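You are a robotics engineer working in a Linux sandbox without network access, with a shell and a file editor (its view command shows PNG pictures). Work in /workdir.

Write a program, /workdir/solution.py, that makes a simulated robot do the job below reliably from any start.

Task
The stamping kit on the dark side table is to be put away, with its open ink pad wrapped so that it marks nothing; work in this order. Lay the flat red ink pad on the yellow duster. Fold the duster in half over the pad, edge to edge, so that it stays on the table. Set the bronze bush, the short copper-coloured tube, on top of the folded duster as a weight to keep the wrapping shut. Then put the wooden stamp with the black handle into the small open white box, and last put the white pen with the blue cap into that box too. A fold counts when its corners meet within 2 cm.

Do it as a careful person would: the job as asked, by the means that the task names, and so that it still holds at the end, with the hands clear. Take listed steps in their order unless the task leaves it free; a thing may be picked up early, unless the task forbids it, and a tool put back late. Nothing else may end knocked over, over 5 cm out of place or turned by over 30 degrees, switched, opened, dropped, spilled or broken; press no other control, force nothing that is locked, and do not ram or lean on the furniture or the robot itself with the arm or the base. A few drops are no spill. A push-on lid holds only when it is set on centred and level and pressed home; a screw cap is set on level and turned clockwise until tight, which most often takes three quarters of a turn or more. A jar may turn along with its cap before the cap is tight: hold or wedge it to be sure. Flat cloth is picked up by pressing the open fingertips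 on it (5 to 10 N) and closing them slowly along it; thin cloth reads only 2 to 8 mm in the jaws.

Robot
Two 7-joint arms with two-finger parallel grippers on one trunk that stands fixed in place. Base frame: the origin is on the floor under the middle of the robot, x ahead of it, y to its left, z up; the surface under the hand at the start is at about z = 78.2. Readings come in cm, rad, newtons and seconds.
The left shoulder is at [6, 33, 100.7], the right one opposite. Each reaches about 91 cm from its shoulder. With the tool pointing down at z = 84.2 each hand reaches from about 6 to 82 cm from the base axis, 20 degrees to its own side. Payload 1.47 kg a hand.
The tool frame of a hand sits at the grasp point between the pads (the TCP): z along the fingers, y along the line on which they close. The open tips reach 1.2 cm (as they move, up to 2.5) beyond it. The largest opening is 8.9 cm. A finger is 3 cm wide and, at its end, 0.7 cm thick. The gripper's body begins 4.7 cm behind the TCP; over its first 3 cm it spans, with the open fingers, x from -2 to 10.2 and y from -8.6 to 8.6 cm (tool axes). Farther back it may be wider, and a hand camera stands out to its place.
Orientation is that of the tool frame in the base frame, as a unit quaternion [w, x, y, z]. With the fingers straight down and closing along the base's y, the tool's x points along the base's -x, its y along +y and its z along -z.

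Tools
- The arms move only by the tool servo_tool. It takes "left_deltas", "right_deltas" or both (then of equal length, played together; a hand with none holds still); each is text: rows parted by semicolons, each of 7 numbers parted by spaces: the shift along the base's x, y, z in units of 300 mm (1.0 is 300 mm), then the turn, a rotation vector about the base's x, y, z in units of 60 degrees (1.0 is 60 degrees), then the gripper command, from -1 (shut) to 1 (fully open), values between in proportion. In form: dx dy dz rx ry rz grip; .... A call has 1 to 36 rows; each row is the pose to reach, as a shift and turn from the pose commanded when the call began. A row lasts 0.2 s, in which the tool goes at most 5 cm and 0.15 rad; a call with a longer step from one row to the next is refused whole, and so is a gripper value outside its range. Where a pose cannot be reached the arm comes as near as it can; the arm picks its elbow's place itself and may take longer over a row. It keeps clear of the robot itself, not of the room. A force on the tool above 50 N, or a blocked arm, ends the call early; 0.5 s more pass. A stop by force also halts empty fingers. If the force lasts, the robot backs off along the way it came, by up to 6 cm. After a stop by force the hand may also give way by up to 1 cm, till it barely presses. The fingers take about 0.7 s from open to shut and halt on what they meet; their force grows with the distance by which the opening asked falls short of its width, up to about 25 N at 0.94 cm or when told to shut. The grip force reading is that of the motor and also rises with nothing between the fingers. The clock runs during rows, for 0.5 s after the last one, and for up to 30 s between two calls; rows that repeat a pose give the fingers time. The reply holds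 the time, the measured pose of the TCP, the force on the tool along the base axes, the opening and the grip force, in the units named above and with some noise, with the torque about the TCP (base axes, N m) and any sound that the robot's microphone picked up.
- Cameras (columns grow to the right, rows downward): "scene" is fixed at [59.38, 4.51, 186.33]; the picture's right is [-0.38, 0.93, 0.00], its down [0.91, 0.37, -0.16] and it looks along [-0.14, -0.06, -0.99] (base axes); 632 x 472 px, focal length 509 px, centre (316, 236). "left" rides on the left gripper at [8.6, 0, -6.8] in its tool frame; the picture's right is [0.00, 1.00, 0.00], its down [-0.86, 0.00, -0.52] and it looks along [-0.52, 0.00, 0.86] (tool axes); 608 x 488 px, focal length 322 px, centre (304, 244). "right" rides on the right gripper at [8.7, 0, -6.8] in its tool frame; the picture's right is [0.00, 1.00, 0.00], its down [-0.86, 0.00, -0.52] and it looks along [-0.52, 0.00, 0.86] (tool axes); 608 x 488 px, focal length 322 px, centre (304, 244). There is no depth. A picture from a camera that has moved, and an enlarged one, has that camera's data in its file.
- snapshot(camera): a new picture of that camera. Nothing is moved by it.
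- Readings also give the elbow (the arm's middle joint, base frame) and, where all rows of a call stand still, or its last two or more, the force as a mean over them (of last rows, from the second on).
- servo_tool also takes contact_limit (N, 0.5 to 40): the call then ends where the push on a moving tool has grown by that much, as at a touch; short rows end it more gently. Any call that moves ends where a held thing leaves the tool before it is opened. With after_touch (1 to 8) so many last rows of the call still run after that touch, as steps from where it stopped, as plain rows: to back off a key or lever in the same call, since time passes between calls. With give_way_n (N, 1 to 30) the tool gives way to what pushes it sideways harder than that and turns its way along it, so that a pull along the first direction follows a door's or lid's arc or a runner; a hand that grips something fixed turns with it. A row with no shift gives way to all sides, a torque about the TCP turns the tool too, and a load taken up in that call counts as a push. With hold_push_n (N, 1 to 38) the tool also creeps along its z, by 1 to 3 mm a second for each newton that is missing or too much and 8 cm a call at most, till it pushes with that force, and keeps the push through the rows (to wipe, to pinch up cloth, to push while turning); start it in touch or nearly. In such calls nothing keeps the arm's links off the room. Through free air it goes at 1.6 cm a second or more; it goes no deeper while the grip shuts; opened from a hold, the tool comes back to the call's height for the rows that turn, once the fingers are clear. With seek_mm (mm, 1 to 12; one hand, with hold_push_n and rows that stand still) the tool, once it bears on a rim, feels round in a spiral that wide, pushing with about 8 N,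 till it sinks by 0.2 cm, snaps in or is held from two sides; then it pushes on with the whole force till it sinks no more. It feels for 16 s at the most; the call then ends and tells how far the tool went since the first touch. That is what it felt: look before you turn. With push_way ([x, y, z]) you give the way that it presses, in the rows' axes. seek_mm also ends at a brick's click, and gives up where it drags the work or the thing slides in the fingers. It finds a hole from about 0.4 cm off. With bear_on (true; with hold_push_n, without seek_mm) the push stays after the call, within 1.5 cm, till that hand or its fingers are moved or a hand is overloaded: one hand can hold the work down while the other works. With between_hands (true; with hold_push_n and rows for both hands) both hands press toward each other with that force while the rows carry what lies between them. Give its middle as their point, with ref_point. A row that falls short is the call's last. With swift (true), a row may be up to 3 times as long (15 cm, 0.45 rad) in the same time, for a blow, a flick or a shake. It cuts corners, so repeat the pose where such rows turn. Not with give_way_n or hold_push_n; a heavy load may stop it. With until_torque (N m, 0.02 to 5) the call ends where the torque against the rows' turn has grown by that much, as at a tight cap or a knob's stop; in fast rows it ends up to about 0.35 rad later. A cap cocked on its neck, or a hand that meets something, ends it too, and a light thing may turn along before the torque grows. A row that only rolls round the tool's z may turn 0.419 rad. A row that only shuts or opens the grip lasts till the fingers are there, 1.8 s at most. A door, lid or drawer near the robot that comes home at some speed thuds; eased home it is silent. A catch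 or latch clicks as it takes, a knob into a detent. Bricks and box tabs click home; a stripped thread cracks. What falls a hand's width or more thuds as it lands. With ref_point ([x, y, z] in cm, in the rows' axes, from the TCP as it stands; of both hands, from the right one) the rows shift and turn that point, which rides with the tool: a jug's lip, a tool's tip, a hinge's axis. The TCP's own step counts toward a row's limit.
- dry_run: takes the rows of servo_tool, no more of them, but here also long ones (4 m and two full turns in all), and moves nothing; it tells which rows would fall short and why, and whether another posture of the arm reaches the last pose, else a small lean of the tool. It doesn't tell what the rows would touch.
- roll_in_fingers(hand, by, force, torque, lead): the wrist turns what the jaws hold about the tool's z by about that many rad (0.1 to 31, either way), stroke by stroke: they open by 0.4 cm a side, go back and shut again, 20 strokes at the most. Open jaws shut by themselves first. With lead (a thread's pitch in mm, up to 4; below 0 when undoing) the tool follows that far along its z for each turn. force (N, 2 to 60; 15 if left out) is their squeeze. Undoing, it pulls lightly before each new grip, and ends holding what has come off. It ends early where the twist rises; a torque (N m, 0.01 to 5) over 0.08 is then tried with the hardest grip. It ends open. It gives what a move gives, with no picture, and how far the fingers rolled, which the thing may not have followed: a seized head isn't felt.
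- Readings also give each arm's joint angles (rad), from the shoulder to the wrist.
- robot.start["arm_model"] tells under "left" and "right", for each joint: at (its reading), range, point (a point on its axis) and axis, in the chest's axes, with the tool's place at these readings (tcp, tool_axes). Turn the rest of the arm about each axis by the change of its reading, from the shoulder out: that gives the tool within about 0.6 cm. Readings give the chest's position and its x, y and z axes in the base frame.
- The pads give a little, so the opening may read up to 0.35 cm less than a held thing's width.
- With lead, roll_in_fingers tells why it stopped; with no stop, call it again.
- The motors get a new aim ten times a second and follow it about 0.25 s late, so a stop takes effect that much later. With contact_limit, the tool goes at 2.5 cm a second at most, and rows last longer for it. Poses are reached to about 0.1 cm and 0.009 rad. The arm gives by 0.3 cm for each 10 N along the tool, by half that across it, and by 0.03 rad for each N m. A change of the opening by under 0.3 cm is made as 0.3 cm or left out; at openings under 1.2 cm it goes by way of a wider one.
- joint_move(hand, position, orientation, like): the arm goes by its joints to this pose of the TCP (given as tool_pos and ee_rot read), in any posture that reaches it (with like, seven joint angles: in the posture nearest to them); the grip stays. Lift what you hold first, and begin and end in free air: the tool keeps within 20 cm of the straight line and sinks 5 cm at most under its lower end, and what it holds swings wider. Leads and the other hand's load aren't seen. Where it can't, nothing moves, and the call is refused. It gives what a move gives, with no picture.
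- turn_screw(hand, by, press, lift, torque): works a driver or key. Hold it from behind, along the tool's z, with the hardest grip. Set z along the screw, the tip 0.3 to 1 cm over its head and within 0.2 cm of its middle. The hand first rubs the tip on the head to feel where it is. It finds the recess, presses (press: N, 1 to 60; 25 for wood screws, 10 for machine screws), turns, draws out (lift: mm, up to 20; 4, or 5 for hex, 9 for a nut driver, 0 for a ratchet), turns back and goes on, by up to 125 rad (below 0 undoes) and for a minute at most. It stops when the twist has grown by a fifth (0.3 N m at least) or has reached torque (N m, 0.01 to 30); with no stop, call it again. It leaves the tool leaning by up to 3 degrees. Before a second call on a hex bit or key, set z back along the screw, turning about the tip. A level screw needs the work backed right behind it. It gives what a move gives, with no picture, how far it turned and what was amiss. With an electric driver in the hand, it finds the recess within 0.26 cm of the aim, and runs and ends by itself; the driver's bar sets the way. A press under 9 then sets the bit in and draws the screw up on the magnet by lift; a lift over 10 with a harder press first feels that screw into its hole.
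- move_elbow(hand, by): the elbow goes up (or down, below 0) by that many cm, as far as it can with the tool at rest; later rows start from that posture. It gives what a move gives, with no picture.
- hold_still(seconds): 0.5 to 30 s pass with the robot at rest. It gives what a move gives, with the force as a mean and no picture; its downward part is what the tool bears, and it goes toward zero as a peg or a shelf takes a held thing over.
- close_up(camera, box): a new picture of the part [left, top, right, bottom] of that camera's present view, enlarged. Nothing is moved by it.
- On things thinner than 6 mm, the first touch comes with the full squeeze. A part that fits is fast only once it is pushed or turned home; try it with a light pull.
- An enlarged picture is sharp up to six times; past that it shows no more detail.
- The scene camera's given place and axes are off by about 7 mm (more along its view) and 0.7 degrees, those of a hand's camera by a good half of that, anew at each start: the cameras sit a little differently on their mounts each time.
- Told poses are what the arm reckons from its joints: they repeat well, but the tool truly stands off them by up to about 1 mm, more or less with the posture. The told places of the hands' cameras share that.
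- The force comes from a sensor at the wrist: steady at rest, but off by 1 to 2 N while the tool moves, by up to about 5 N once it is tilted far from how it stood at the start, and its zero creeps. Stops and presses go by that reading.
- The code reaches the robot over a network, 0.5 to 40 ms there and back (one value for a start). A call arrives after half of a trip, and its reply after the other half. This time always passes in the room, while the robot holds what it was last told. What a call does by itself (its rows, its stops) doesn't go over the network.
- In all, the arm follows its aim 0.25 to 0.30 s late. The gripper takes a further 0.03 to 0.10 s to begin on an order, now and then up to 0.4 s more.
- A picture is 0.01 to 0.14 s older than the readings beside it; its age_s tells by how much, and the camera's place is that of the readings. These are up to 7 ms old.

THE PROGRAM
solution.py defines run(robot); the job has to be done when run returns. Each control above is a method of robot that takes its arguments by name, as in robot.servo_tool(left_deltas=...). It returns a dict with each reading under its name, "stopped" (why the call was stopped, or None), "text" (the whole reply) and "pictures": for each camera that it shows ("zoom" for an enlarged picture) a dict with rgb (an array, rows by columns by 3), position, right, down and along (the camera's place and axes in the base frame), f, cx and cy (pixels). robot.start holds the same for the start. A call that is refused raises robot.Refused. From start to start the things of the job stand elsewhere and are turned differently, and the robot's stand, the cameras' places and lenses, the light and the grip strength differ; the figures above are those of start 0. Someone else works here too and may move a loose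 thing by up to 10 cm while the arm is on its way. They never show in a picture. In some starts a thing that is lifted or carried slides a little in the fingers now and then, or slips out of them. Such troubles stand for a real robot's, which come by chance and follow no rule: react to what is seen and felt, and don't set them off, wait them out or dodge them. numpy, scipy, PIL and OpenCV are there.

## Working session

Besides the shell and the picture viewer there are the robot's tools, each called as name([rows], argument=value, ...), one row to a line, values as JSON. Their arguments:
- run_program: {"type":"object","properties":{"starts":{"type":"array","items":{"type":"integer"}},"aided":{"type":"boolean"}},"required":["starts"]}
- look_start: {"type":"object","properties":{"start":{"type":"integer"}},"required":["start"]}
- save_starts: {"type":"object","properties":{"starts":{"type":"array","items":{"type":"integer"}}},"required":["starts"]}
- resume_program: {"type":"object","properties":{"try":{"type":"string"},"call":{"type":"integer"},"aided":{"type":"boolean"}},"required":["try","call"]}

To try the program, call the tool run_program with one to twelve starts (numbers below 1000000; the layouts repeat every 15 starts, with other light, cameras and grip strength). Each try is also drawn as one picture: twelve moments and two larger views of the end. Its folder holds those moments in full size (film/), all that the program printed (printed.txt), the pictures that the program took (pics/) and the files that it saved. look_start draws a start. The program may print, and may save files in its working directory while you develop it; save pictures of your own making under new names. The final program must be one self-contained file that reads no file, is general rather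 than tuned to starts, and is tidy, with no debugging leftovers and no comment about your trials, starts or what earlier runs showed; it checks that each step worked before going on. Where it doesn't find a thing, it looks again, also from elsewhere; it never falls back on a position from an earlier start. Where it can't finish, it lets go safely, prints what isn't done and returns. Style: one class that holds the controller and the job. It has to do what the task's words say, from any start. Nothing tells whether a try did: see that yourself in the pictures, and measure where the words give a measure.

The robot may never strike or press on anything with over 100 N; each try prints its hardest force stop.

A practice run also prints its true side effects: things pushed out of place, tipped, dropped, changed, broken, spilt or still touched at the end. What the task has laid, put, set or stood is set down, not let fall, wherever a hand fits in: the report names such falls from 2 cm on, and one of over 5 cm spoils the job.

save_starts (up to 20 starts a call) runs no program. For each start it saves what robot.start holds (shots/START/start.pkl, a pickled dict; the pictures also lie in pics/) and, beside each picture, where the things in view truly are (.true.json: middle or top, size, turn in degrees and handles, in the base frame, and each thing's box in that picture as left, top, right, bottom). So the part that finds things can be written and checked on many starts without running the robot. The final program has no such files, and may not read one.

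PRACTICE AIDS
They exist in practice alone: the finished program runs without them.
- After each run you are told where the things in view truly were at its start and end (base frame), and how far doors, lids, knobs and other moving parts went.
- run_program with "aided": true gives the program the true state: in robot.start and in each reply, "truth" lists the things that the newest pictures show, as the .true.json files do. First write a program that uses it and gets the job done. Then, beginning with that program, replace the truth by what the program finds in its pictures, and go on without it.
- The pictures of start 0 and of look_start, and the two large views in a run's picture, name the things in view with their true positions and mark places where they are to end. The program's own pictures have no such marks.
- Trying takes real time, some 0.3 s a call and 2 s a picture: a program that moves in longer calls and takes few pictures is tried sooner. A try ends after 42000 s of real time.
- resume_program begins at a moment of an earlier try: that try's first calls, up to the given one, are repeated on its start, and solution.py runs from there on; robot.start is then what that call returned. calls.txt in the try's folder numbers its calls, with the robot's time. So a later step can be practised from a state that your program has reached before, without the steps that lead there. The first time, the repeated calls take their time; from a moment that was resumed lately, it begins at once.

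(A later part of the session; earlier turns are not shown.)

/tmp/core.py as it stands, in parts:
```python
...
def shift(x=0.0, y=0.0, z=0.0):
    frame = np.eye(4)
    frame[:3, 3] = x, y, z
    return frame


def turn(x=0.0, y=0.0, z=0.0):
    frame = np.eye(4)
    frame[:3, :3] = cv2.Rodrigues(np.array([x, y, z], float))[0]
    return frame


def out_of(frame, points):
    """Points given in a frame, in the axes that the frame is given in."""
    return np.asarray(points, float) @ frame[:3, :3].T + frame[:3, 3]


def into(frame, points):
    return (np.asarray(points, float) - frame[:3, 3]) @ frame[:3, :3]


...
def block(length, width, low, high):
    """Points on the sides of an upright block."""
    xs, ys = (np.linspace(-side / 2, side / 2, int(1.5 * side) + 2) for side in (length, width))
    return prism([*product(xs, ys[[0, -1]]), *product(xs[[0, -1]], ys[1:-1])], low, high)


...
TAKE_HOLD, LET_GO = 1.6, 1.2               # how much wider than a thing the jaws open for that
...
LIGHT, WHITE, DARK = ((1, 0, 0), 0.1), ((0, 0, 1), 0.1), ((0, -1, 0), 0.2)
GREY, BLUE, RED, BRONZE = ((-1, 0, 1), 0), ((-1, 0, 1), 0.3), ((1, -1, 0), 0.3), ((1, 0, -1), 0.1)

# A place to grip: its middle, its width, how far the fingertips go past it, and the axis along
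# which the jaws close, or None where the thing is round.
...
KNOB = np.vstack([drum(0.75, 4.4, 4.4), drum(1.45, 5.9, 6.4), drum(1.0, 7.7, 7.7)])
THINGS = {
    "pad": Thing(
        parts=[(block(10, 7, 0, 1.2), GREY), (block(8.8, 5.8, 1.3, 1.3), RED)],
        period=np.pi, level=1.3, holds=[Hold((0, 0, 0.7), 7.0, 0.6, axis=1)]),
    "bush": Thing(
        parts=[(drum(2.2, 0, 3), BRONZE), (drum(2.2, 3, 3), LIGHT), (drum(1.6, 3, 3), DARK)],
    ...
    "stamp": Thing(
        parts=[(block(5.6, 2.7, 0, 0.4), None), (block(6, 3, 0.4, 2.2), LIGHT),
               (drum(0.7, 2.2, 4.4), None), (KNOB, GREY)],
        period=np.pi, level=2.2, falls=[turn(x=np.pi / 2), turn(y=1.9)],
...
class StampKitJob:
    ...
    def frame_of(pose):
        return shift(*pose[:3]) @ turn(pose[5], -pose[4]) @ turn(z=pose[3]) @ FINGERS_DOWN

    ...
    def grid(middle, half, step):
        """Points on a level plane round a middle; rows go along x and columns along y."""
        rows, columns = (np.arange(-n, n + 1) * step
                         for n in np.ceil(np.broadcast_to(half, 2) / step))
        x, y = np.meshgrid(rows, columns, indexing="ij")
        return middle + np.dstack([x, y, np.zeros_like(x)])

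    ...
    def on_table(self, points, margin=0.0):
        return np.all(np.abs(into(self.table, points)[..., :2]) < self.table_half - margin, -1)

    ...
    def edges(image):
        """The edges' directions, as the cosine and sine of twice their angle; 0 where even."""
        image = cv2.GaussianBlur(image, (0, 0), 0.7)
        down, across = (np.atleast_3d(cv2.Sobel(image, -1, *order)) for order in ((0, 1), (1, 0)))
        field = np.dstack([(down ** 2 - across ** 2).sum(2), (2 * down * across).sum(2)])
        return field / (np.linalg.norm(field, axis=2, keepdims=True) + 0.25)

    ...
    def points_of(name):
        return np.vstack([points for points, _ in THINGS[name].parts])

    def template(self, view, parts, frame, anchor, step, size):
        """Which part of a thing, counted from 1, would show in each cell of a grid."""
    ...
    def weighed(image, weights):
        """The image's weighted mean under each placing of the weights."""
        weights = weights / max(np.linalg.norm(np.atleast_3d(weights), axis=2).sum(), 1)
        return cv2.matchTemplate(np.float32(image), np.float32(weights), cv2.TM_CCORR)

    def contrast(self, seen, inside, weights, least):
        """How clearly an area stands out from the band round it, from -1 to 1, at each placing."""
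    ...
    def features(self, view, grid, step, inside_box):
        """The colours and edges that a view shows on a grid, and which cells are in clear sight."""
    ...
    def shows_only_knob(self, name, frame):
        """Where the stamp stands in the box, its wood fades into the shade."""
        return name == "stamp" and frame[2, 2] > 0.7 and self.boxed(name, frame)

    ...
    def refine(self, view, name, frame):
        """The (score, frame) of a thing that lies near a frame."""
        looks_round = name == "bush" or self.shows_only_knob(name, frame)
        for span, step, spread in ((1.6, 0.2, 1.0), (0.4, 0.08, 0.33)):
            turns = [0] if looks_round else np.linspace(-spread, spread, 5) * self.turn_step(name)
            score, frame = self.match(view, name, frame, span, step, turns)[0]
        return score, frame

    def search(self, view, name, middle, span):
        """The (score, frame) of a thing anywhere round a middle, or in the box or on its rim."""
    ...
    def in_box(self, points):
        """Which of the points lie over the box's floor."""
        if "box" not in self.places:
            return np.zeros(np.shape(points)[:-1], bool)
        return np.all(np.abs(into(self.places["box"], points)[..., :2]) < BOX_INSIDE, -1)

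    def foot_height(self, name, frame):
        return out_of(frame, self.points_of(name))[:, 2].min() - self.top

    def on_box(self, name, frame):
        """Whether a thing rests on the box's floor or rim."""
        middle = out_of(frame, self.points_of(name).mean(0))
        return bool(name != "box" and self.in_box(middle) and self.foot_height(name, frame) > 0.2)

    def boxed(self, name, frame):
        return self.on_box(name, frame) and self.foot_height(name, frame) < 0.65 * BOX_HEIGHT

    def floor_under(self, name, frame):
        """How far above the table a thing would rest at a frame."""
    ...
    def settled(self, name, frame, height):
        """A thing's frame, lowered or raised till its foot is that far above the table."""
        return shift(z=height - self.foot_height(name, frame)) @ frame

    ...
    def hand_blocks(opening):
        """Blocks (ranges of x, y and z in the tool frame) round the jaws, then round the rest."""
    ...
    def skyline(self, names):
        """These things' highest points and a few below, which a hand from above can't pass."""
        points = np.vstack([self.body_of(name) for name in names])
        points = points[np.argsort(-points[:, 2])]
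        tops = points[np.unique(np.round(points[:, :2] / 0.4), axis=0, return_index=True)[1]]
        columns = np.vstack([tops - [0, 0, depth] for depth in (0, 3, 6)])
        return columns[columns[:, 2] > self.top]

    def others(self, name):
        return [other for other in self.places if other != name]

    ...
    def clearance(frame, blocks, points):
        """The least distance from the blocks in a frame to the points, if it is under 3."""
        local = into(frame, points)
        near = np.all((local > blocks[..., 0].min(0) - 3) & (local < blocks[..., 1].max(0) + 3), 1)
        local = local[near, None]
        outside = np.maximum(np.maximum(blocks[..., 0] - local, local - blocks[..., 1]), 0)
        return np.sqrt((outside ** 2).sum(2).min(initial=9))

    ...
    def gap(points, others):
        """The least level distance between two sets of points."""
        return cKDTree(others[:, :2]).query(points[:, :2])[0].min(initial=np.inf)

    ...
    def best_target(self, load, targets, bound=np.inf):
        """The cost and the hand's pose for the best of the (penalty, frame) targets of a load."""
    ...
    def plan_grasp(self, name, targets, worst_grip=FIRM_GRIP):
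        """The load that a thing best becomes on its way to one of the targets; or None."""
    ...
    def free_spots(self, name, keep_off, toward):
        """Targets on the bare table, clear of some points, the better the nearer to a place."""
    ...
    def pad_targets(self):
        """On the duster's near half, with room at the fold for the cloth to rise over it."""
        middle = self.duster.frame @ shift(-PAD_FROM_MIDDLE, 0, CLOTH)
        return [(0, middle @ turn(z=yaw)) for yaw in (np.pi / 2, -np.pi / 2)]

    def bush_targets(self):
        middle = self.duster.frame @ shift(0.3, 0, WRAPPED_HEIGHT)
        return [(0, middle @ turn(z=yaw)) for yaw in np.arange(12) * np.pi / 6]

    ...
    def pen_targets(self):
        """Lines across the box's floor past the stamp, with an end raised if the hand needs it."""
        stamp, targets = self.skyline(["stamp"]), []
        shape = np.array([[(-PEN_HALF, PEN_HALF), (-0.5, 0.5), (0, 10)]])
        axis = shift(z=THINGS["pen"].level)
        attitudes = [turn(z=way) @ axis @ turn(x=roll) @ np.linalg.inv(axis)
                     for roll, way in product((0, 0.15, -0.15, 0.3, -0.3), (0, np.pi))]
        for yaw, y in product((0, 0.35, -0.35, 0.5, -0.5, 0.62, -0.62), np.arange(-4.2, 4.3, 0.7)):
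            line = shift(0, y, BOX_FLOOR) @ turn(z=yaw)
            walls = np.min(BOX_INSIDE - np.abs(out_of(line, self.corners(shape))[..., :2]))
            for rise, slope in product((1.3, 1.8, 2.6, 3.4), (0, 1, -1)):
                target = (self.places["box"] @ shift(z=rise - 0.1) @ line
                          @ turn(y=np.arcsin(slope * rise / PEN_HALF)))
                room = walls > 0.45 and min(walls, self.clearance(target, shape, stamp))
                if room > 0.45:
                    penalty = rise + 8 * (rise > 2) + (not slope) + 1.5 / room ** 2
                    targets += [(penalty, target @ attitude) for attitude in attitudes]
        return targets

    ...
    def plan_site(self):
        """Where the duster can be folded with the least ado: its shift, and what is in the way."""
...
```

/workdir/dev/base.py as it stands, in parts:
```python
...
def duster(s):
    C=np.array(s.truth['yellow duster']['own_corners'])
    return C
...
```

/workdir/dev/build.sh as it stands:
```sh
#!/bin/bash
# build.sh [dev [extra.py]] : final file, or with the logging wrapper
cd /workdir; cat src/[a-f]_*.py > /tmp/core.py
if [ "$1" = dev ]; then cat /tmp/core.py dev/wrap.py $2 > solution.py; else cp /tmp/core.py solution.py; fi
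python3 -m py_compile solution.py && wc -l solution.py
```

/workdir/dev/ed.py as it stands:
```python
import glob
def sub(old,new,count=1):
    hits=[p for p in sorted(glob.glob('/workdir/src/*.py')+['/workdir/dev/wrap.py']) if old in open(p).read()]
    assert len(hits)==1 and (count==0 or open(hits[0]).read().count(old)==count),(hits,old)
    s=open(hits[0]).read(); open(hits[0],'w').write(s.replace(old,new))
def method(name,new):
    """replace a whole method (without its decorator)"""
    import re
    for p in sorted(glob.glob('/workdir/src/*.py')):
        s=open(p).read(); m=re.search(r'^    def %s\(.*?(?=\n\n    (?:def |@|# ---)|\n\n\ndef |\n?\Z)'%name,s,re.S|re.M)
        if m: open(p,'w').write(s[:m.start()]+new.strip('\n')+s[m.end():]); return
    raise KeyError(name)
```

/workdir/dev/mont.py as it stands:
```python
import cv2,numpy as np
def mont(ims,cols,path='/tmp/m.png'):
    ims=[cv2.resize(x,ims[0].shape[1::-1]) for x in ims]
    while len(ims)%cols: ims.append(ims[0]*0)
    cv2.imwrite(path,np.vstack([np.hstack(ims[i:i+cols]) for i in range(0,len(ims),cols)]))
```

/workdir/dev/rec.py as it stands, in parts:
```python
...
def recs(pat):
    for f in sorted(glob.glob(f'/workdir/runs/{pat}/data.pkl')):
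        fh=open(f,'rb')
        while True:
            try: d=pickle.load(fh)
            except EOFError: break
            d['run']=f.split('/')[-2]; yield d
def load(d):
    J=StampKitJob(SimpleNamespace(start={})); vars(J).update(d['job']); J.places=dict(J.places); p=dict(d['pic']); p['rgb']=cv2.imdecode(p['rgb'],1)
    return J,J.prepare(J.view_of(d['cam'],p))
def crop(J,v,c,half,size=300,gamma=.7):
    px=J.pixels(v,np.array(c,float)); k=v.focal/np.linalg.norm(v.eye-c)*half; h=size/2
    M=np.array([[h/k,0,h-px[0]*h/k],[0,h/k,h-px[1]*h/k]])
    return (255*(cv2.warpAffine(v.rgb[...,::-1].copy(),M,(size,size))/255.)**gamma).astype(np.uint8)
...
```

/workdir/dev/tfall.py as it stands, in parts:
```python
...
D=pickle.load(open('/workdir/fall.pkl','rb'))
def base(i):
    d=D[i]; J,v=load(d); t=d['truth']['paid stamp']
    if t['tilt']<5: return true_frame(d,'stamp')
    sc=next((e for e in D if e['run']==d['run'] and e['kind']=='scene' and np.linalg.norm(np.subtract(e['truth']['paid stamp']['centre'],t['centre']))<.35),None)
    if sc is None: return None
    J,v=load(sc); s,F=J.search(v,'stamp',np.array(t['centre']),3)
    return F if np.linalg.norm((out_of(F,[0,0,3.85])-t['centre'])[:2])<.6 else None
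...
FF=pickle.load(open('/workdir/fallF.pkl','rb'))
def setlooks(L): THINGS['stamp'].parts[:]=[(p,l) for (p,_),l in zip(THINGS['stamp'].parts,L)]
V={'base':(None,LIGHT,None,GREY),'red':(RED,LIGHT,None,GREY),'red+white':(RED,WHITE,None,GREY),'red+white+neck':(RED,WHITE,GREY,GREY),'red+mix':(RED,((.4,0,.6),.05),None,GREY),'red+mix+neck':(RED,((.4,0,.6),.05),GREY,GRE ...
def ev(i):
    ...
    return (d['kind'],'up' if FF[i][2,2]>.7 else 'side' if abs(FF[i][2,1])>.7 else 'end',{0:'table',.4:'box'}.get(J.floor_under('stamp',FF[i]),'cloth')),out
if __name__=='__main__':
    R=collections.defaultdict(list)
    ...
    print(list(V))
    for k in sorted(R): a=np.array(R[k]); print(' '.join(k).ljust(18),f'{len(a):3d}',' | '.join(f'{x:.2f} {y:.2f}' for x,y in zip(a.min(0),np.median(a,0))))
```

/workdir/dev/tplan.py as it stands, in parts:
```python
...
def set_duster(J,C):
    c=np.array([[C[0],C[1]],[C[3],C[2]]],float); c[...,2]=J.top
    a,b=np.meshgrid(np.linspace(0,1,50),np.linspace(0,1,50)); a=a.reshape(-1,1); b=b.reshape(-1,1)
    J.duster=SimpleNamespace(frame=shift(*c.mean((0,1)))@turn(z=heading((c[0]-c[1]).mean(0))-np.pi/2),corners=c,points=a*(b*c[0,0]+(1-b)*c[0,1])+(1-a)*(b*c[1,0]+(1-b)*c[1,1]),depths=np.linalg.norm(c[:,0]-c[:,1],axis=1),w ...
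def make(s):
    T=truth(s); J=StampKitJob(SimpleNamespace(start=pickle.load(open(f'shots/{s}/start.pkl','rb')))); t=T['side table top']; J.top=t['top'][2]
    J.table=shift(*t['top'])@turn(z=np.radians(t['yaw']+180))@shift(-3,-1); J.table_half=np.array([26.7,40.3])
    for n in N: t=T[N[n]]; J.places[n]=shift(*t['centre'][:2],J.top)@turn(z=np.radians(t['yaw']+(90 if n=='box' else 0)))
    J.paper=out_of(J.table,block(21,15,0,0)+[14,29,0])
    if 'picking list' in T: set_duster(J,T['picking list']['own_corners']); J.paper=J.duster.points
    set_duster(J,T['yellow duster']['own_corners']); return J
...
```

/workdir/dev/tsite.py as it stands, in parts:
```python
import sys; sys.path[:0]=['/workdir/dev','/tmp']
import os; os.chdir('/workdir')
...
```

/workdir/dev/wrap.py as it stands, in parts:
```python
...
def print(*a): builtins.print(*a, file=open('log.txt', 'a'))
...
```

```bash
cd /workdir/dev && cat > /tmp/t.py <<'E'
import sys; sys.path.insert(0,'/workdir/dev')
from tfall import *
ims=[]
for i,d in enumerate(D):
    F=FF[i]
    if F is None or F[2,2]>.7 or abs(F[2,1])>.7: continue
    if d['kind']=='high': continue
    J,v=load(d); setlooks(V['red+white+neck']); parts=THINGS['stamp'].parts; anchor=out_of(F,[0,0,2.2]); step=.08; size=110
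    seen=J.features(v,J.grid(anchor,size*step-1e-6,step),step,False); lab=J.template(v,parts,F,anchor,step,size)
    print(d['run'][-3:],d['kind'],'edge %.2f'%J.weighed(seen.edges,J.edges(np.float32(lab)))[0,0],[(round(float((lab==k+1).sum()*step**2),1),round(float(J.contrast(seen,lab==k+1,*l)[0,0]),2),np.round(seen.colour[lab==k+1].mean(0),2) if (lab==k+1).any() else 0) for k,(p,l) in enumerate(parts)])
    im=np.clip(np.exp(seen.colour)*80-15,0,255).astype(np.uint8)[...,::-1].copy(); im[cv2.morphologyEx(lab,cv2.MORPH_GRADIENT,np.ones((2,2)))>0]=(0,255,0); ims.append(im)
mont(ims,5)
E
python3 /tmp/t.py
```

```text
177 scene edge 0.54 [(5.7, 0.43, array([ 0.45, -0.17, -0.26], dtype=float32)), (7.0, 0.45, array([0.72, 0.51, 0.15], dtype=float32)), (2.1, 0.29, array([-0.28, -0.41, -0.55], dtype=float32)), (8.0, 0.04, array([-0.2 , -0.31, -0.4 ], dtype=float32))]
177 hover edge 0.56 [(1.7, 0.22, array([ 0.51, -0.06, -0.14], dtype=float32)), (11.3, 0.35, array([0.82, 0.6 , 0.21], dtype=float32)), (3.5, 0.45, array([-0.18, -0.33, -0.47], dtype=float32)), (7.7, 0.12, array([ 0.01, -0.12, -0.23], dtype=float32))]
177 low edge 0.37 [(2.6, -1.0, array([ 0.41,  0.07, -0.03], dtype=float32)), (31.2, 0.38, array([ 0.52,  0.25, -0.12], dtype=float32)), (3.9, 0.46, array([-0.31, -0.49, -0.68], dtype=float32)), (7.3, 0.08, array([-0.09, -0.24, -0.37], dtype=float32))]
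180 scene edge 0.56 [(5.5, 0.08, array([ 0.43, -0.13, -0.21], dtype=float32)), (6.3, 0.62, array([0.73, 0.52, 0.15], dtype=float32)), (2.0, 0.22, array([-0.5 , -0.65, -0.8 ], dtype=float32)), (7.9, 0.47, array([-0.34, -0.47, -0.61], dtype=float32))]
180 hover edge 0.44 [(6.2, 0.44, array([ 0.65,  0.03, -0.04], dtype=float32)), (7.7, 0.58, array([0.98, 0.76, 0.36], dtype=float32)), (1.4, 0.42, array([-0.07, -0.23, -0.39], dtype=float32)), (7.0, 0.59, array([-0.05, -0.21, -0.37], dtype=float32))]
180 low edge 0.36 [(17.2, 0.8, array([ 0.45, -0.2 , -0.25], dtype=float32)), (11.6, 0.38, array([ 0.5 ,  0.27, -0.11], dtype=float32)), (0.0, 0.0, 0), (1.2, 0.81, array([-0.16, -0.29, -0.48], dtype=float32))]
186 scene edge 0.46 [(5.1, -0.01, array([ 0.22, -0.41, -0.64], dtype=float32)), (9.0, 0.76, array([0.78, 0.5 , 0.06], dtype=float32)), (2.5, 0.46, array([-0.08, -0.25, -0.39], dtype=float32)), (8.4, 0.69, array([-0.21, -0.36, -0.46], dtype=float32))]
186 hover edge 0.40 [(15.2, 0.32, array([ 0.13, -0.5 , -0.63], dtype=float32)), (7.9, 0.57, array([ 0.53,  0.3 , -0.04], dtype=float32)), (0.0, 0.0, 0), (3.3, 0.7, array([ 0.05, -0.04, -0.14], dtype=float32))]
186 low edge 0.29 [(33.2, 0.04, array([-0.01, -0.57, -0.66], dtype=float32)), (10.4, 0.33, array([ 0.05, -0.2 , -0.39], dtype=float32)), (0.0, 0.0, 0), (0.0, 0.0, 0)]
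186 scene edge 0.55 [(8.9, 0.22, array([ 0.38, -0.28, -0.39], dtype=float32)), (7.5, 0.79, array([0.75, 0.48, 0.08], dtype=float32)), (1.1, 0.25, array([-0.14, -0.35, -0.54], dtype=float32)), (7.8, 0.68, array([-0.16, -0.32, -0.44], dtype=float32))]
186 hover edge 0.41 [(1.7, 0.2, array([ 0.35, -0.17, -0.22], dtype=float32)), (11.4, 0.59, array([0.64, 0.46, 0.09], dtype=float32)), (3.5, 0.45, array([-0.19, -0.27, -0.37], dtype=float32)), (7.7, 0.52, array([-0.05, -0.13, -0.22], dtype=float32))]
186 low edge 0.36 [(2.6, -1.0, array([ 0.1 , -0.08, -0.16], dtype=float32)), (35.0, -1.0, array([ 0.02, -0.22, -0.61], dtype=float32)), (4.0, 0.24, array([-0.53, -0.67, -0.9 ], dtype=float32)), (7.3, 0.58, array([-0.08, -0.17, -0.25], dtype=float32))]
186 scene edge 0.26 [(6.3, 0.0, array([ 0.26, -0.33, -0.55], dtype=float32)), (8.6, 0.57, array([ 0.71,  0.42, -0.04], dtype=float32)), (2.0, 0.37, array([ 0.03, -0.15, -0.34], dtype=float32)), (8.1, 0.56, array([-0.13, -0.29, -0.38], dtype=float32))]
```

View /tmp/m.png

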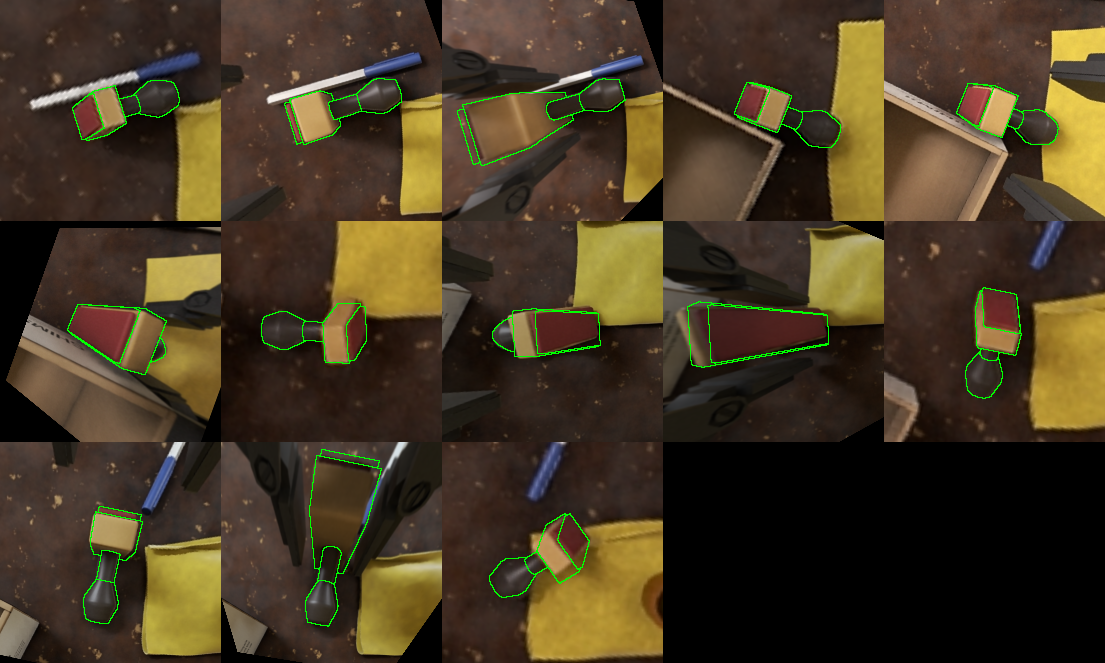

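```bash
cd /workdir/dev && cat > tlooks.py <<'E'
from tfall import *
def stats(J,v,F):
    parts=THINGS['stamp'].parts; anchor=out_of(F,[0,0,2.2]); step=.08; size=125
    seen=J.features(v,J.grid(anchor,size*step-1e-6,step),step,J.boxed('stamp',F)); lab=J.template(v,parts,F,anchor,step,size); o=J.edges(np.float32(lab))
    M=np.zeros((4,2,3)); C=np.zeros((4,2,3,3)); S=np.zeros((4,2)); A=np.zeros(4)
    for k in range(4):
        ins=lab==k+1; A[k]=ins.sum()*step**2
        for j,a in enumerate((ins,(cv2.dilate(np.uint8(ins),None,iterations=8)-ins)>0)):
            w=seen.clear[a]
            if w.sum()>1: x=seen.colour[a]; S[k,j]=w.mean(); M[k,j]=np.average(x,0,w); C[k,j]=np.cov(x.T,aweights=w,bias=True)
    return J.weighed(seen.edges,o)[0,0],J.weighed(seen.clear,np.linalg.norm(o,axis=2))[0,0],A,(M[:,0]-M[:,1])*(S.min(1)>.2)[:,None],C.sum(1)
def same(J,F,G): return np.linalg.norm((out_of(F,[[0,0,0],[0,0,7]])-out_of(G,[[0,0,0],[0,0,7]]))[:,:2],axis=1).max()<1.3 and abs(F[:3,0]@G[:3,0])>.9
def pos(i):
    if FF[i] is None: return []
    d=D[i]; J,v=load(d)
    if J.shows_only_knob('stamp',FF[i]) or d['kind']=='high': return []
    setlooks(V['base']); F=J.refine(v,'stamp',FF[i])[1]; F=F if same(J,F,FF[i]) else FF[i]
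    return [(i,(d['kind'],'up' if F[2,2]>.7 else 'side' if abs(F[2,1])>.7 else 'end',{0:'table',.4:'box'}.get(J.floor_under('stamp',F),'cloth')),stats(J,v,F),F)]
def neg(a):
    i,L=a; d=D[i]; J,v=load(d); setlooks(L); got=[]; r=J.refine; c=np.array(d['truth']['paid stamp']['centre']); could=J.could_lie_at
    J.refine=lambda *a:(got.append(r(*a)),got[-1])[1]
    if i%2: J.could_lie_at=lambda n,f,s:could(n,f,s)&(np.linalg.norm((s-c)[...,:2],axis=2)>7)
    J.search(v,'stamp',*((J.table[:3,3],J.table_half+8) if d['kind']=='scene' else (c,13)))
    return [(i,(d['kind'],'FALSE','near' if np.linalg.norm((out_of(F,[0,0,3.85])-c)[:2])<6 else 'box' if J.on_box('stamp',F) else 'far'),stats(J,v,F),F) for s,F in got if s>.2 and not J.shows_only_knob('stamp',F) and not same(J,F,FF[i])]
def mine(L,seed,n):
    r=np.random.default_rng(seed); I=[i for i,d in enumerate(D) if FF[i] is not None and d['kind']=='scene']; H=[i for i,d in enumerate(D) if FF[i] is not None and d['kind']=='hover']
    R=sum(Pool(2).map(neg,[(int(i),L) for i in [*r.choice(I,n,False),*r.choice(H,n//4,False)]],1),[]); pickle.dump(R,open(f'/workdir/fall_neg{seed}.pkl','wb'))
if __name__=='__main__':
    pickle.dump(sum(Pool(2).map(pos,range(len(D))),[]),open('/workdir/fall_pos.pkl','wb'))
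    mine((((1,-1,0),0),WHITE,GREY,GREY),0,44)
E
time python3 tlooks.py
```

```text
real	4m39.081s
user	9m0.187s
sys	0m2.544s
```

```bash
cd /workdir/dev && cat > tlooks2.py <<'E'
import pickle,glob,numpy as np,collections,sys
P=pickle.load(open('/workdir/fall_pos.pkl','rb')); Ng=sum((pickle.load(open(f,'rb')) for f in glob.glob('/workdir/fall_neg*.pkl')),[])
X=P+Ng; K=[x[1] for x in X]; I=np.array([x[0] for x in X]); E,SH,A,M,C=(np.array([x[2][k] for x in X]) for k in range(5)); fallen=np.array([x[3][2,2]<.7 for x in X]); isP=np.arange(len(X))<len(P); scene=np.array([k[0]=='scene' for k in K]); hover=np.array([k[0]=='hover' for k in K]); near=np.array([k[2]=='near' for k in K])
def score(L,pen=.03,amin=2):
    tot=np.zeros(len(X)); n=np.zeros(len(X))
    for k,l in enumerate(L):
        if l is None: continue
        w=np.array(l[0],float); rise=M[:,k]@w; var=C[:,k]@w@w; c=np.clip(5*(rise-l[1]),-1,rise/np.sqrt(rise**2+2*var+.01)); u=A[:,k]>amin; tot+=c*u; n+=u
    return (E+SH*tot/np.maximum(n,1))/np.maximum(2*SH,1.2)-pen*fallen
def report(V):
    S=np.array([score(*v) for v in V]); 
    for k in sorted(set(K)):
        a=S[:,[x==k for x in K]]; print(' '.join(k).ljust(18),f'{a.shape[1]:3d}',' | '.join(f'{x:.2f} {y:.2f}' for x,y in (zip(a.max(1),np.percentile(a,90,1)) if k[1]=='FALSE' else zip(a.min(1),np.median(a,1)))))
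    print('least lead over a false match',[round(min(s[j]-s[(I==I[j])&~isP].max() for j in np.where(isP)[0] if ((I==I[j])&~isP).any()),2) for s in S])
def loss(L):
    s=score(L); return (np.exp((.5-s)/.04)*(isP*(scene+.15*hover))).sum()+(np.exp((s-.46)/.04)*(~isP*np.where(near,.3,1))).sum()
LIGHT, WHITE,GREY=((1,0,0),.1),((0,0,1),.1),((-1,0,1),0); R0=((1,-1,0),0)
if __name__=='__main__':
    from itertools import product
    opts=[None]+[(w,l) for w in product((-1,-.5,0,.5,1),repeat=3) if max(map(abs,w))==1 for l in (-.2,0,.1)]+[(w,l) for w in ((1,-2,1),(-1,2,-1),(2,-2,1),(1,-2,2),(2,-1,-1),(-2,1,1)) for l in (-.2,0,.1)]
    L=[R0,WHITE,GREY,GREY]
    for _ in range(3):
        for k in range(4):
            r=sorted((loss(L[:k]+[o]+L[k+1:]),j) for j,o in enumerate(opts)); L[k]=opts[r[0][1]]
            if _==2: print(k,[(round(a),opts[j]) for a,j in r[:7]])
    V=[([None,LIGHT,None,GREY],),([R0,WHITE,None,GREY],),([R0,WHITE,GREY,GREY],),(L,)]; print([round(loss(v[0])) for v in V]); report(V)
E
python3 tlooks2.py
```

```text
0 [(142, None), (158, ((1, -2, 1), -0.2)), (159, ((1, -2, 1), 0)), (170, ((0.5, -1, 0.5), -0.2)), (176, ((0.5, -1, 0.5), 0)), (184, ((0.5, -1, 0), -0.2)), (190, ((1, -1, -0.5), -0.2))]
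1 [(142, ((1, -0.5, 0.5), -0.2)), (142, ((1, -0.5, 0.5), 0)), (145, ((1, -0.5, 0.5), 0.1)), (153, ((1, 0, 0.5), -0.2)), (153, ((1, 0, 0.5), 0)), (163, ((1, 0, 0), -0.2)), (164, ((1, 0.5, 0.5), -0.2))]
2 [(142, None), (245, ((-1, -0.5, 1), 0)), (245, ((-1, -0.5, 1), -0.2)), (253, ((-0.5, -1, 1), -0.2)), (253, ((-0.5, -1, 1), 0)), (260, ((-1, 0, 0.5), -0.2)), (261, ((-1, 0, 0.5), 0))]
3 [(142, ((-2, 1, 1), 0)), (142, ((-2, 1, 1), -0.2)), (153, ((-1, 0.5, 0.5), -0.2)), (154, ((-1, 0.5, 0.5), 0)), (159, ((-1, 0, 1), 0)), (159, ((-1, 0, 1), -0.2)), (181, ((-0.5, -0.5, 1), -0.2))]
[390, 570, 976, 142]
hover FALSE box      7 0.39 0.33 | 0.37 0.31 | 0.37 0.31 | 0.39 0.33
hover FALSE far     34 0.38 0.34 | 0.34 0.33 | 0.34 0.29 | 0.38 0.35
hover FALSE near    20 0.41 0.39 | 0.36 0.31 | 0.33 0.30 | 0.41 0.40
hover end cloth      1 0.52 0.52 | 0.54 0.54 | 0.54 0.54 | 0.52 0.52
hover end table      3 0.42 0.53 | 0.36 0.51 | 0.40 0.49 | 0.40 0.53
hover side box       6 0.30 0.49 | 0.20 0.46 | 0.18 0.47 | 0.28 0.47
hover side cloth    19 0.23 0.55 | 0.30 0.64 | 0.30 0.63 | 0.30 0.58
hover side table    15 0.46 0.55 | 0.45 0.52 | 0.48 0.53 | 0.47 0.55
hover up cloth       3 0.45 0.51 | 0.50 0.61 | 0.50 0.61 | 0.51 0.59
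hover up table      33 0.54 0.61 | 0.51 0.58 | 0.51 0.58 | 0.53 0.62
low end cloth        1 0.40 0.40 | 0.41 0.41 | 0.41 0.41 | 0.39 0.39
low end table        3 0.36 0.44 | 0.28 0.31 | 0.29 0.34 | 0.34 0.36
low side box         1 0.27 0.27 | 0.30 0.30 | 0.26 0.26 | 0.25 0.25
low side cloth      19 -0.01 0.39 | -0.01 0.44 | 0.14 0.45 | 0.05 0.39
low side table      16 0.40 0.50 | 0.27 0.46 | 0.34 0.50 | 0.40 0.49
low up cloth         3 0.35 0.41 | 0.41 0.45 | 0.35 0.40 | 0.41 0.48
low up table        33 0.46 0.55 | 0.41 0.52 | 0.24 0.38 | 0.49 0.56
scene FALSE box     51 0.30 0.28 | 0.29 0.28 | 0.29 0.28 | 0.32 0.30
scene FALSE far    315 0.38 0.34 | 0.38 0.34 | 0.38 0.34 | 0.38 0.35
scene FALSE near    48 0.46 0.37 | 0.46 0.32 | 0.45 0.33 | 0.45 0.37
scene end table      5 0.38 0.53 | 0.40 0.56 | 0.38 0.51 | 0.37 0.53
scene side box       8 0.48 0.55 | 0.40 0.55 | 0.41 0.52 | 0.48 0.55
scene side cloth    21 0.47 0.55 | 0.53 0.63 | 0.49 0.59 | 0.50 0.58
scene side table    16 0.54 0.60 | 0.55 0.61 | 0.52 0.58 | 0.55 0.61
scene up cloth       3 0.46 0.50 | 0.57 0.59 | 0.57 0.59 | 0.56 0.57
scene up table      26 0.56 0.67 | 0.53 0.64 | 0.53 0.64 | 0.56 0.66
least lead over a false match [np.float64(0.03), np.float64(0.07), np.float64(0.06), np.float64(0.01)]
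```

```bash
cd /workdir && grep -v '^      \.' runs/036_start181/log.txt | grep -E 'grasp pen|let go|Trying to put the pen' | head -16 | cut -c1-170; for s in 176 184; do grep -v '^      \.' runs/036_start$s/log.txt | grep -B5 "stamp can't" | cut -c1-150 | grep -v CLOTH | head -12; done; cd dev; cat > /tmp/t.py <<'E'
import sys; sys.path.insert(0,'/workdir/dev')
from rec import *
ims=[]
for r in (176,177,179,180,181,182,183,184,188,185):
    d=[d for d in recs(f'036_start{r}') if d['cam']=='scene'][-1]; J,v=load(d); ims.append(crop(J,v,J.places['box'][:3,3]+[-3,0,0],16,250))
mont(ims,5)
E
python3 /tmp/t.py
```

```text
  grasp pen ('right', array([37.57, -5.76, 80.3 , -2.15,  0.  ,  0.  ]), ((1.5, 0, 0.45), 1.0, 0.5, None)) cpu 1.6
  grasp pen ('right', array([34.67, -6.35, 80.3 , -4.97,  0.  ,  0.  ]), ((-1.5, 0, 0.45), 1.0, 0.5, None)) cpu 1.5
  grasp pen ('right', array([35.43, -3.45, 80.3 , -1.83,  0.  ,  0.  ]), ((1.5, 0, 0.45), 1.0, 0.5, None)) cpu 1.6
  grasp pen ('right', array([35.43, -3.45, 80.3 , -1.83,  0.  ,  0.  ]), ((1.5, 0, 0.45), 1.0, 0.5, None)) cpu 1.9
  grasp pen ('right', array([35.43, -3.45, 80.3 , -1.83,  0.  ,  0.  ]), ((1.5, 0, 0.45), 1.0, 0.5, None)) cpu 1.6
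  grasp pen ('right', array([35.43, -3.45, 80.3 , -1.83,  0.  ,  0.  ]), ((1.5, 0, 0.45), 1.0, 0.5, None)) cpu 1.8
  grasp pen ('right', array([35.36, -3.73, 80.5 , -1.83,  0.04,  0.14]), ((1.5, 0, 0.45), 1.0, 0.5, None)) cpu 0.8
Trying to put the pen into the box: the pen can't be put down as it is held
  grasp pen ('right', array([35.4 , -3.72, 80.5 , -1.79,  0.03,  0.15]), ((1.5, 0, 0.45), 1.0, 0.5, None)) cpu 0.7
Trying to put the pen into the box: the pen can't be put down as it is held
  grasp pen ('right', array([35.49, -3.75, 80.5 , -1.77,  0.03,  0.15]), ((1.5, 0, 0.45), 1.0, 0.5, None)) cpu 0.8
Trying to put the pen into the box: the pen can't be put down as it is held
  grasp pen ('right', array([35.55, -3.71, 80.5 , -1.76,  0.03,  0.15]), ((1.5, 0, 0.45), 1.0, 0.5, None)) cpu 0.7
Trying to put the pen into the box: the pen can't be put down as it is held
  grasp pen ('right', array([35.63, -3.71, 80.5 , -1.76,  0.03,  0.15]), ((1.5, 0, 0.45), 1.0, 0.5, None)) cpu 0.7
Trying to put the pen into the box: the pen can't be put down as it is held
    search 742 right stamp 0.36 err [-4.13  5.77  0.21] -56 tilt 91 TIPPED
    refine 744 scene box 0.57 err [0.12 0.18 0.16] 0 tilt 0
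    refine 744 scene bush 0.01 err [-0.02  0.3   0.16] 0 tilt 0
    search 744 scene bush 0.01 err [0.04 0.32 0.16] 0 tilt 0
  grasp pen ('right', array([38.05,  1.16, 79.88, -3.52,  0.  ,  0.  ]), ((1.5, 0, 0.45), 1.0, 0.5, None)) cpu 2.9
Trying to put the stamp into the box: the stamp can't be put down as it is held
    refine 121 right stamp 0.50 err [-0.   -0.07  0.02] 1 tilt 90 TIPPED
    search 121 right stamp 0.47 err [ 0.01 -0.04  0.02] 1 tilt 90 TIPPED
    refine 124 right stamp 0.54 err [-0.05 -0.05  0.02] -2 tilt 90 TIPPED
    search 124 right stamp 0.50 err [ 0.   -0.04  0.02] -2 tilt 90 TIPPED
  grasp pen ('right', array([46.14, 24.57, 80.54, -2.94,  0.15,  0.03]), ((1.5, 0, 0.45), 1.0, 0.5, None)) cpu 6.9
Trying to put the stamp into the box: the stamp can't be put down as it is held
--
    refine 138 right stamp 0.49 err [ 0.1  -0.03  0.02] -0 tilt 91 TIPPED
    search 138 right stamp 0.46 err [0.07 0.   0.02] -0 tilt 91 TIPPED
    refine 141 right stamp 0.52 err [ 0.18 -0.07  0.02] -0 tilt 91 TIPPED
    search 141 right stamp 0.50 err [ 0.17 -0.12  0.02] -0 tilt 91 TIPPED
  grasp pen ('right', array([46.14, 24.57, 80.54, -2.94,  0.15,  0.03]), ((1.5, 0, 0.45), 1.0, 0.5, None)) cpu 7.1
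```

View /tmp/m.png

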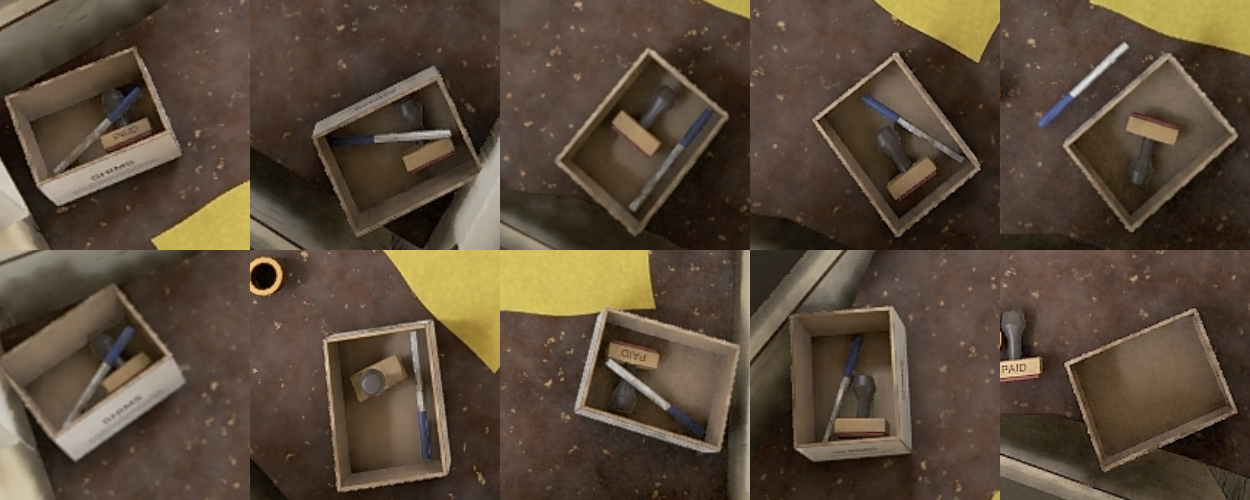

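```bash
cd /workdir && python3 - <<'E'
import sys; sys.path.insert(0,'dev')
from ed import *
sub('''GREY, BLUE, RED, BRONZE = ((-1, 0, 1), 0), ((-1, 0, 1), 0.3), ((1, -1, 0), 0.3), ((1, 0, -1), 0.1)
''','''GREY, BLUE, RED, BRONZE = ((-1, 0, 1), 0), ((-1, 0, 1), 0.3), ((1, -1, 0), 0.3), ((1, 0, -1), 0.1)
WOOD, BLACK = ((1, -0.5, 0.5), 0.1), ((-2, 1, 1), 0)
''')
sub('''(block(6, 3, 0.4, 2.2), LIGHT),''','''(block(6, 3, 0.4, 2.2), WOOD),''')
sub('''(KNOB, GREY)]''','''(KNOB, BLACK)]''')
sub('''product((1.3, 1.8, 2.6, 3.4), (0, 1, -1))''','''product((1.3, 1.8, 2.6, 3.4, 4.2), (0, 1, -1))''')
E
dev/build.sh; cat > dev/tfallplan.py <<'E'
import sys,os; sys.path[:0]=['/workdir/dev','/tmp']; os.chdir('/workdir'); os.environ['OPENBLAS_NUM_THREADS']='1'
from tplan import *
from multiprocessing import Pool
def ready(s):
    J=make(s); S=J.plan_site(); out=[]
    for n in S.in_way: go(J,n,J.free_spots(n,S.cloth,J.places[n][:3,3]),out)
    c=J.duster.corners+S.shift; set_duster(J,[c[0,0],c[0,1],c[1,1],c[1,0]]); J.places['pad']=J.pad_targets()[0][1]
    set_duster(J,[c[0].mean(0),c[0,1],c[1,1],c[1].mean(0)]); J.places['bush']=J.bush_targets()[0][1]; return J
def go(J,n,T,out):
    p=J.plan_grasp(n,T); via=p is None
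    if via and T: T=J.free_spots(n,J.duster.points,(J.places[n][:3,3]+T[0][1][:3,3])/2); p=J.plan_grasp(n,T,np.inf)
    if p is None: out.append(f'{n} NONE({len(T)})'); return None
    c,P=J.best_target(p,T); F=J.frame_of(P)@p.grip
    clr=J.clearance(J.frame_of(P),J.hand_blocks(p.hold.width+LET_GO),J.skyline(J.others(n)))
    drop=J.foot_height(n,F)-.4 if n=='stamp' else out_of(F,[0,0,.45])[2]-J.top-.85
    out.append(f'{n} via' if via else f'{n} drop{drop:.1f} clr{clr:.2f}'); J.places[n]=J.settled(n,F,J.floor_under(n,F)); return not via
def case(a):
    s,seed=a; r=np.random.default_rng(seed); J=ready(s); B=J.places['box']; inbox=r.random()<.3
    for _ in range(999):
        k=r.choice(3,p=[.2,.6,.2]); att=[np.eye(4),*THINGS['stamp'].falls][k]; u=r.random()
        c=out_of(B,[*r.uniform(-4,4,2),0]) if inbox else u*B[:3,3]+(1-u)*J.places['stamp'][:3,3]+[*r.normal(0,5,2),0]
        F=shift(*c)@turn(z=r.uniform(0,6.3))@att@shift(z=-3); F=J.settled('stamp',F,J.floor_under('stamp',F)); P=out_of(F,J.points_of('stamp'))
        if J.on_table(P,1).all() and J.gap(P,J.skyline(['box','bush','pen']))>.3 and J.in_box(P).all()==inbox: break
    J.places['stamp']=F; out=[]; t=time.time(); g=J.gap(P,J.skyline(['box']))
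    for n in ('pen',) if inbox else ('stamp','pen'):
        for _ in range(4):
            ok=go(J,n,getattr(J,n+'_targets')(),out)
            if ok is not False: break
        if not ok: out.append('FAIL'); break
    return f"{s} {seed} {['up','side','end'][k]} {'inbox' if inbox else ''} gap{g:.1f} {np.round(into(J.table,F[:3,3])[:2])} "+' | '.join(out)+f' {time.time()-t:.0f}s'
if __name__=='__main__':
    S=sorted(map(int,os.listdir('shots')))
    seeds=range(*map(int,sys.argv[1].split(':'))) if ':' in sys.argv[1] else map(int,sys.argv[1:])
    for l in Pool(2).imap(case,[(S[k*7%len(S)],k) for k in seeds]): print(l,flush=True)
E
timeout 570 python3 dev/tfallplan.py 0:70 > /tmp/fp.txt; wc -l /tmp/fp.txt; grep -E 'FAIL|via|clr0\.[12]|drop[2-9]' /tmp/fp.txt
```

```text
1356 solution.py
70 /tmp/fp.txt
0 0 side  gap6.1 [ -4. -31.] stamp via | stamp drop1.4 clr0.15 | pen drop1.2 clr0.35 7s
7 1 end  gap2.6 [  4. -25.] stamp via | stamp via | stamp via | stamp via | FAIL 19s
28 4 end  gap22.6 [-19.  -8.] stamp via | stamp via | stamp via | stamp via | FAIL 30s
52 5 side  gap5.4 [ -0. -26.] stamp drop1.4 clr0.15 | pen drop1.7 clr0.35 5s
127 6 side  gap2.0 [ -2. -26.] stamp drop1.4 clr0.15 | pen drop1.2 clr0.30 4s
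142 7 end  gap2.3 [  4. -26.] stamp NONE(701) | FAIL 4s
160 8 side  gap4.6 [ -2. -23.] stamp via | stamp drop1.4 clr0.15 | pen drop4.1 clr1.05 14s
10 10 side  gap3.8 [  4. -32.] stamp via | stamp via | stamp via | stamp via | FAIL 26s
34 13 side  gap2.4 [ -1. -26.] stamp drop1.4 clr0.15 | pen drop4.1 clr1.07 12s
70 14 side  gap14.3 [ -6. -35.] stamp drop1.4 clr0.15 | pen drop4.1 clr1.32 9s
132 15 end  gap14.4 [-10. -28.] stamp via | stamp via | stamp via | stamp via | FAIL 25s
147 16 side  gap19.7 [-14. -26.] stamp drop1.4 clr0.15 | pen drop4.1 clr1.27 6s
175 17 side  gap5.9 [ -3. -31.] stamp via | stamp via | stamp via | stamp via | FAIL 27s
6 18 side  gap11.8 [-12. -17.] stamp drop1.4 clr0.15 | pen drop1.2 clr0.33 4s
13 19 end  gap18.3 [-7. -7.] stamp via | stamp via | stamp via | stamp via | FAIL 30s
27 21 side  gap16.3 [-15. -23.] stamp drop1.4 clr0.15 | pen drop4.1 clr1.37 6s
124 23 side  gap10.2 [ -3. -22.] stamp drop1.4 clr0.15 | pen drop1.2 clr0.36 11s
139 24 end  gap7.0 [  0. -19.] stamp via | stamp via | stamp via | stamp via | FAIL 41s
157 25 up inbox gap2.3 [ 15. -24.] pen drop4.1 clr0.25 2s
2 26 up  gap8.5 [  1. -33.] stamp drop0.0 clr0.29 | pen drop1.7 clr0.33 11s
9 27 side  gap10.1 [-16. -25.] stamp drop1.4 clr0.15 | pen drop1.2 clr0.33 5s
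16 28 end  gap2.4 [ -1. -19.] stamp via | stamp via | stamp via | stamp via | FAIL 17s
23 29 side inbox gap0.7 [  1. -28.] pen drop1.7 clr0.26 3s
33 30 side inbox gap0.9 [  7. -22.] pen drop1.7 clr0.20 2s
67 31 up  gap8.6 [  2. -36.] stamp drop0.0 clr0.29 | pen drop1.2 clr0.72 5s
131 32 end inbox gap0.9 [ 14. -27.] pen drop4.1 clr1.09 1s
172 34 end inbox gap2.4 [ 14. -21.] pen drop4.1 clr0.53 3s
12 36 side inbox gap0.9 [ 16. -31.] pen drop4.1 clr1.27 2s
19 37 side  gap6.7 [  4. -31.] stamp via | stamp drop1.4 clr0.15 | pen drop1.7 clr0.43 21s
26 38 end  gap8.9 [ -6. -23.] stamp via | stamp via | stamp via | stamp via | FAIL 25s
122 40 side  gap7.0 [ -2. -30.] stamp drop1.4 clr0.15 | pen drop1.7 clr0.44 8s
137 41 side  gap3.3 [  2. -37.] stamp drop1.4 clr0.15 | pen drop4.1 clr1.27 6s
152 42 side  gap3.0 [  7. -28.] stamp drop1.4 clr0.15 | pen drop1.2 clr0.30 7s
1 43 side  gap10.5 [-14. -21.] stamp drop1.4 clr0.15 | pen drop1.2 clr0.33 4s
8 44 up inbox gap1.3 [  3. -30.] pen drop3.3 clr0.59 4s
15 45 end  gap0.5 [  5. -31.] stamp NONE(578) | FAIL 3s
22 46 up  gap8.7 [  2. -36.] stamp drop0.0 clr0.29 | pen drop1.2 clr0.72 4s
29 47 side  gap7.7 [-17. -30.] stamp drop1.4 clr0.15 | pen drop4.1 clr1.54 7s
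55 48 side  gap3.3 [  1. -21.] stamp via | stamp drop1.4 clr0.15 | pen drop4.1 clr1.27 11s
130 49 side  gap18.0 [-11. -27.] stamp drop1.4 clr0.15 | pen drop4.1 clr1.27 6s
145 50 end  gap12.4 [ -4. -20.] stamp via | stamp via | stamp via | stamp via | FAIL 30s
167 51 side  gap6.7 [ -2. -36.] stamp drop1.4 clr0.15 | pen drop1.2 clr0.30 7s
4 52 side  gap5.8 [  1. -23.] stamp drop1.4 clr0.15 | pen drop1.2 clr0.36 11s
11 53 side inbox gap0.4 [ 15. -28.] pen drop1.2 clr0.27 2s
25 55 side  gap23.2 [-16. -26.] stamp via | stamp via | stamp drop1.4 clr0.15 | pen drop4.1 clr1.05 20s
37 56 side  gap10.7 [ -7. -26.] stamp drop1.4 clr0.15 | pen drop1.7 clr0.35 5s
133 58 end  gap19.8 [-16. -18.] stamp via | stamp via | stamp via | stamp via | FAIL 30s
148 59 end  gap17.9 [-13. -18.] stamp via | stamp via | stamp via | stamp via | FAIL 30s
0 60 side  gap2.7 [ -5. -30.] stamp via | stamp drop1.4 clr0.15 | pen drop1.2 clr0.35 7s
7 61 side  gap1.5 [  2. -25.] stamp NONE(523) | FAIL 4s
21 63 end  gap9.5 [-11. -20.] stamp via | stamp via | stamp via | stamp via | FAIL 19s
28 64 side  gap20.5 [-9. -1.] stamp drop1.4 clr0.15 | pen drop4.1 clr1.27 8s
52 65 up inbox gap2.9 [ 16. -24.] pen drop1.7 clr0.26 7s
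127 66 side  gap1.5 [  5. -31.] stamp NONE(686) | FAIL 3s
160 68 end  gap2.1 [  6. -20.] stamp NONE(815) | FAIL 7s
3 69 side  gap0.3 [  3. -26.] stamp drop1.4 clr0.15 | pen drop1.2 clr0.35 6s
```

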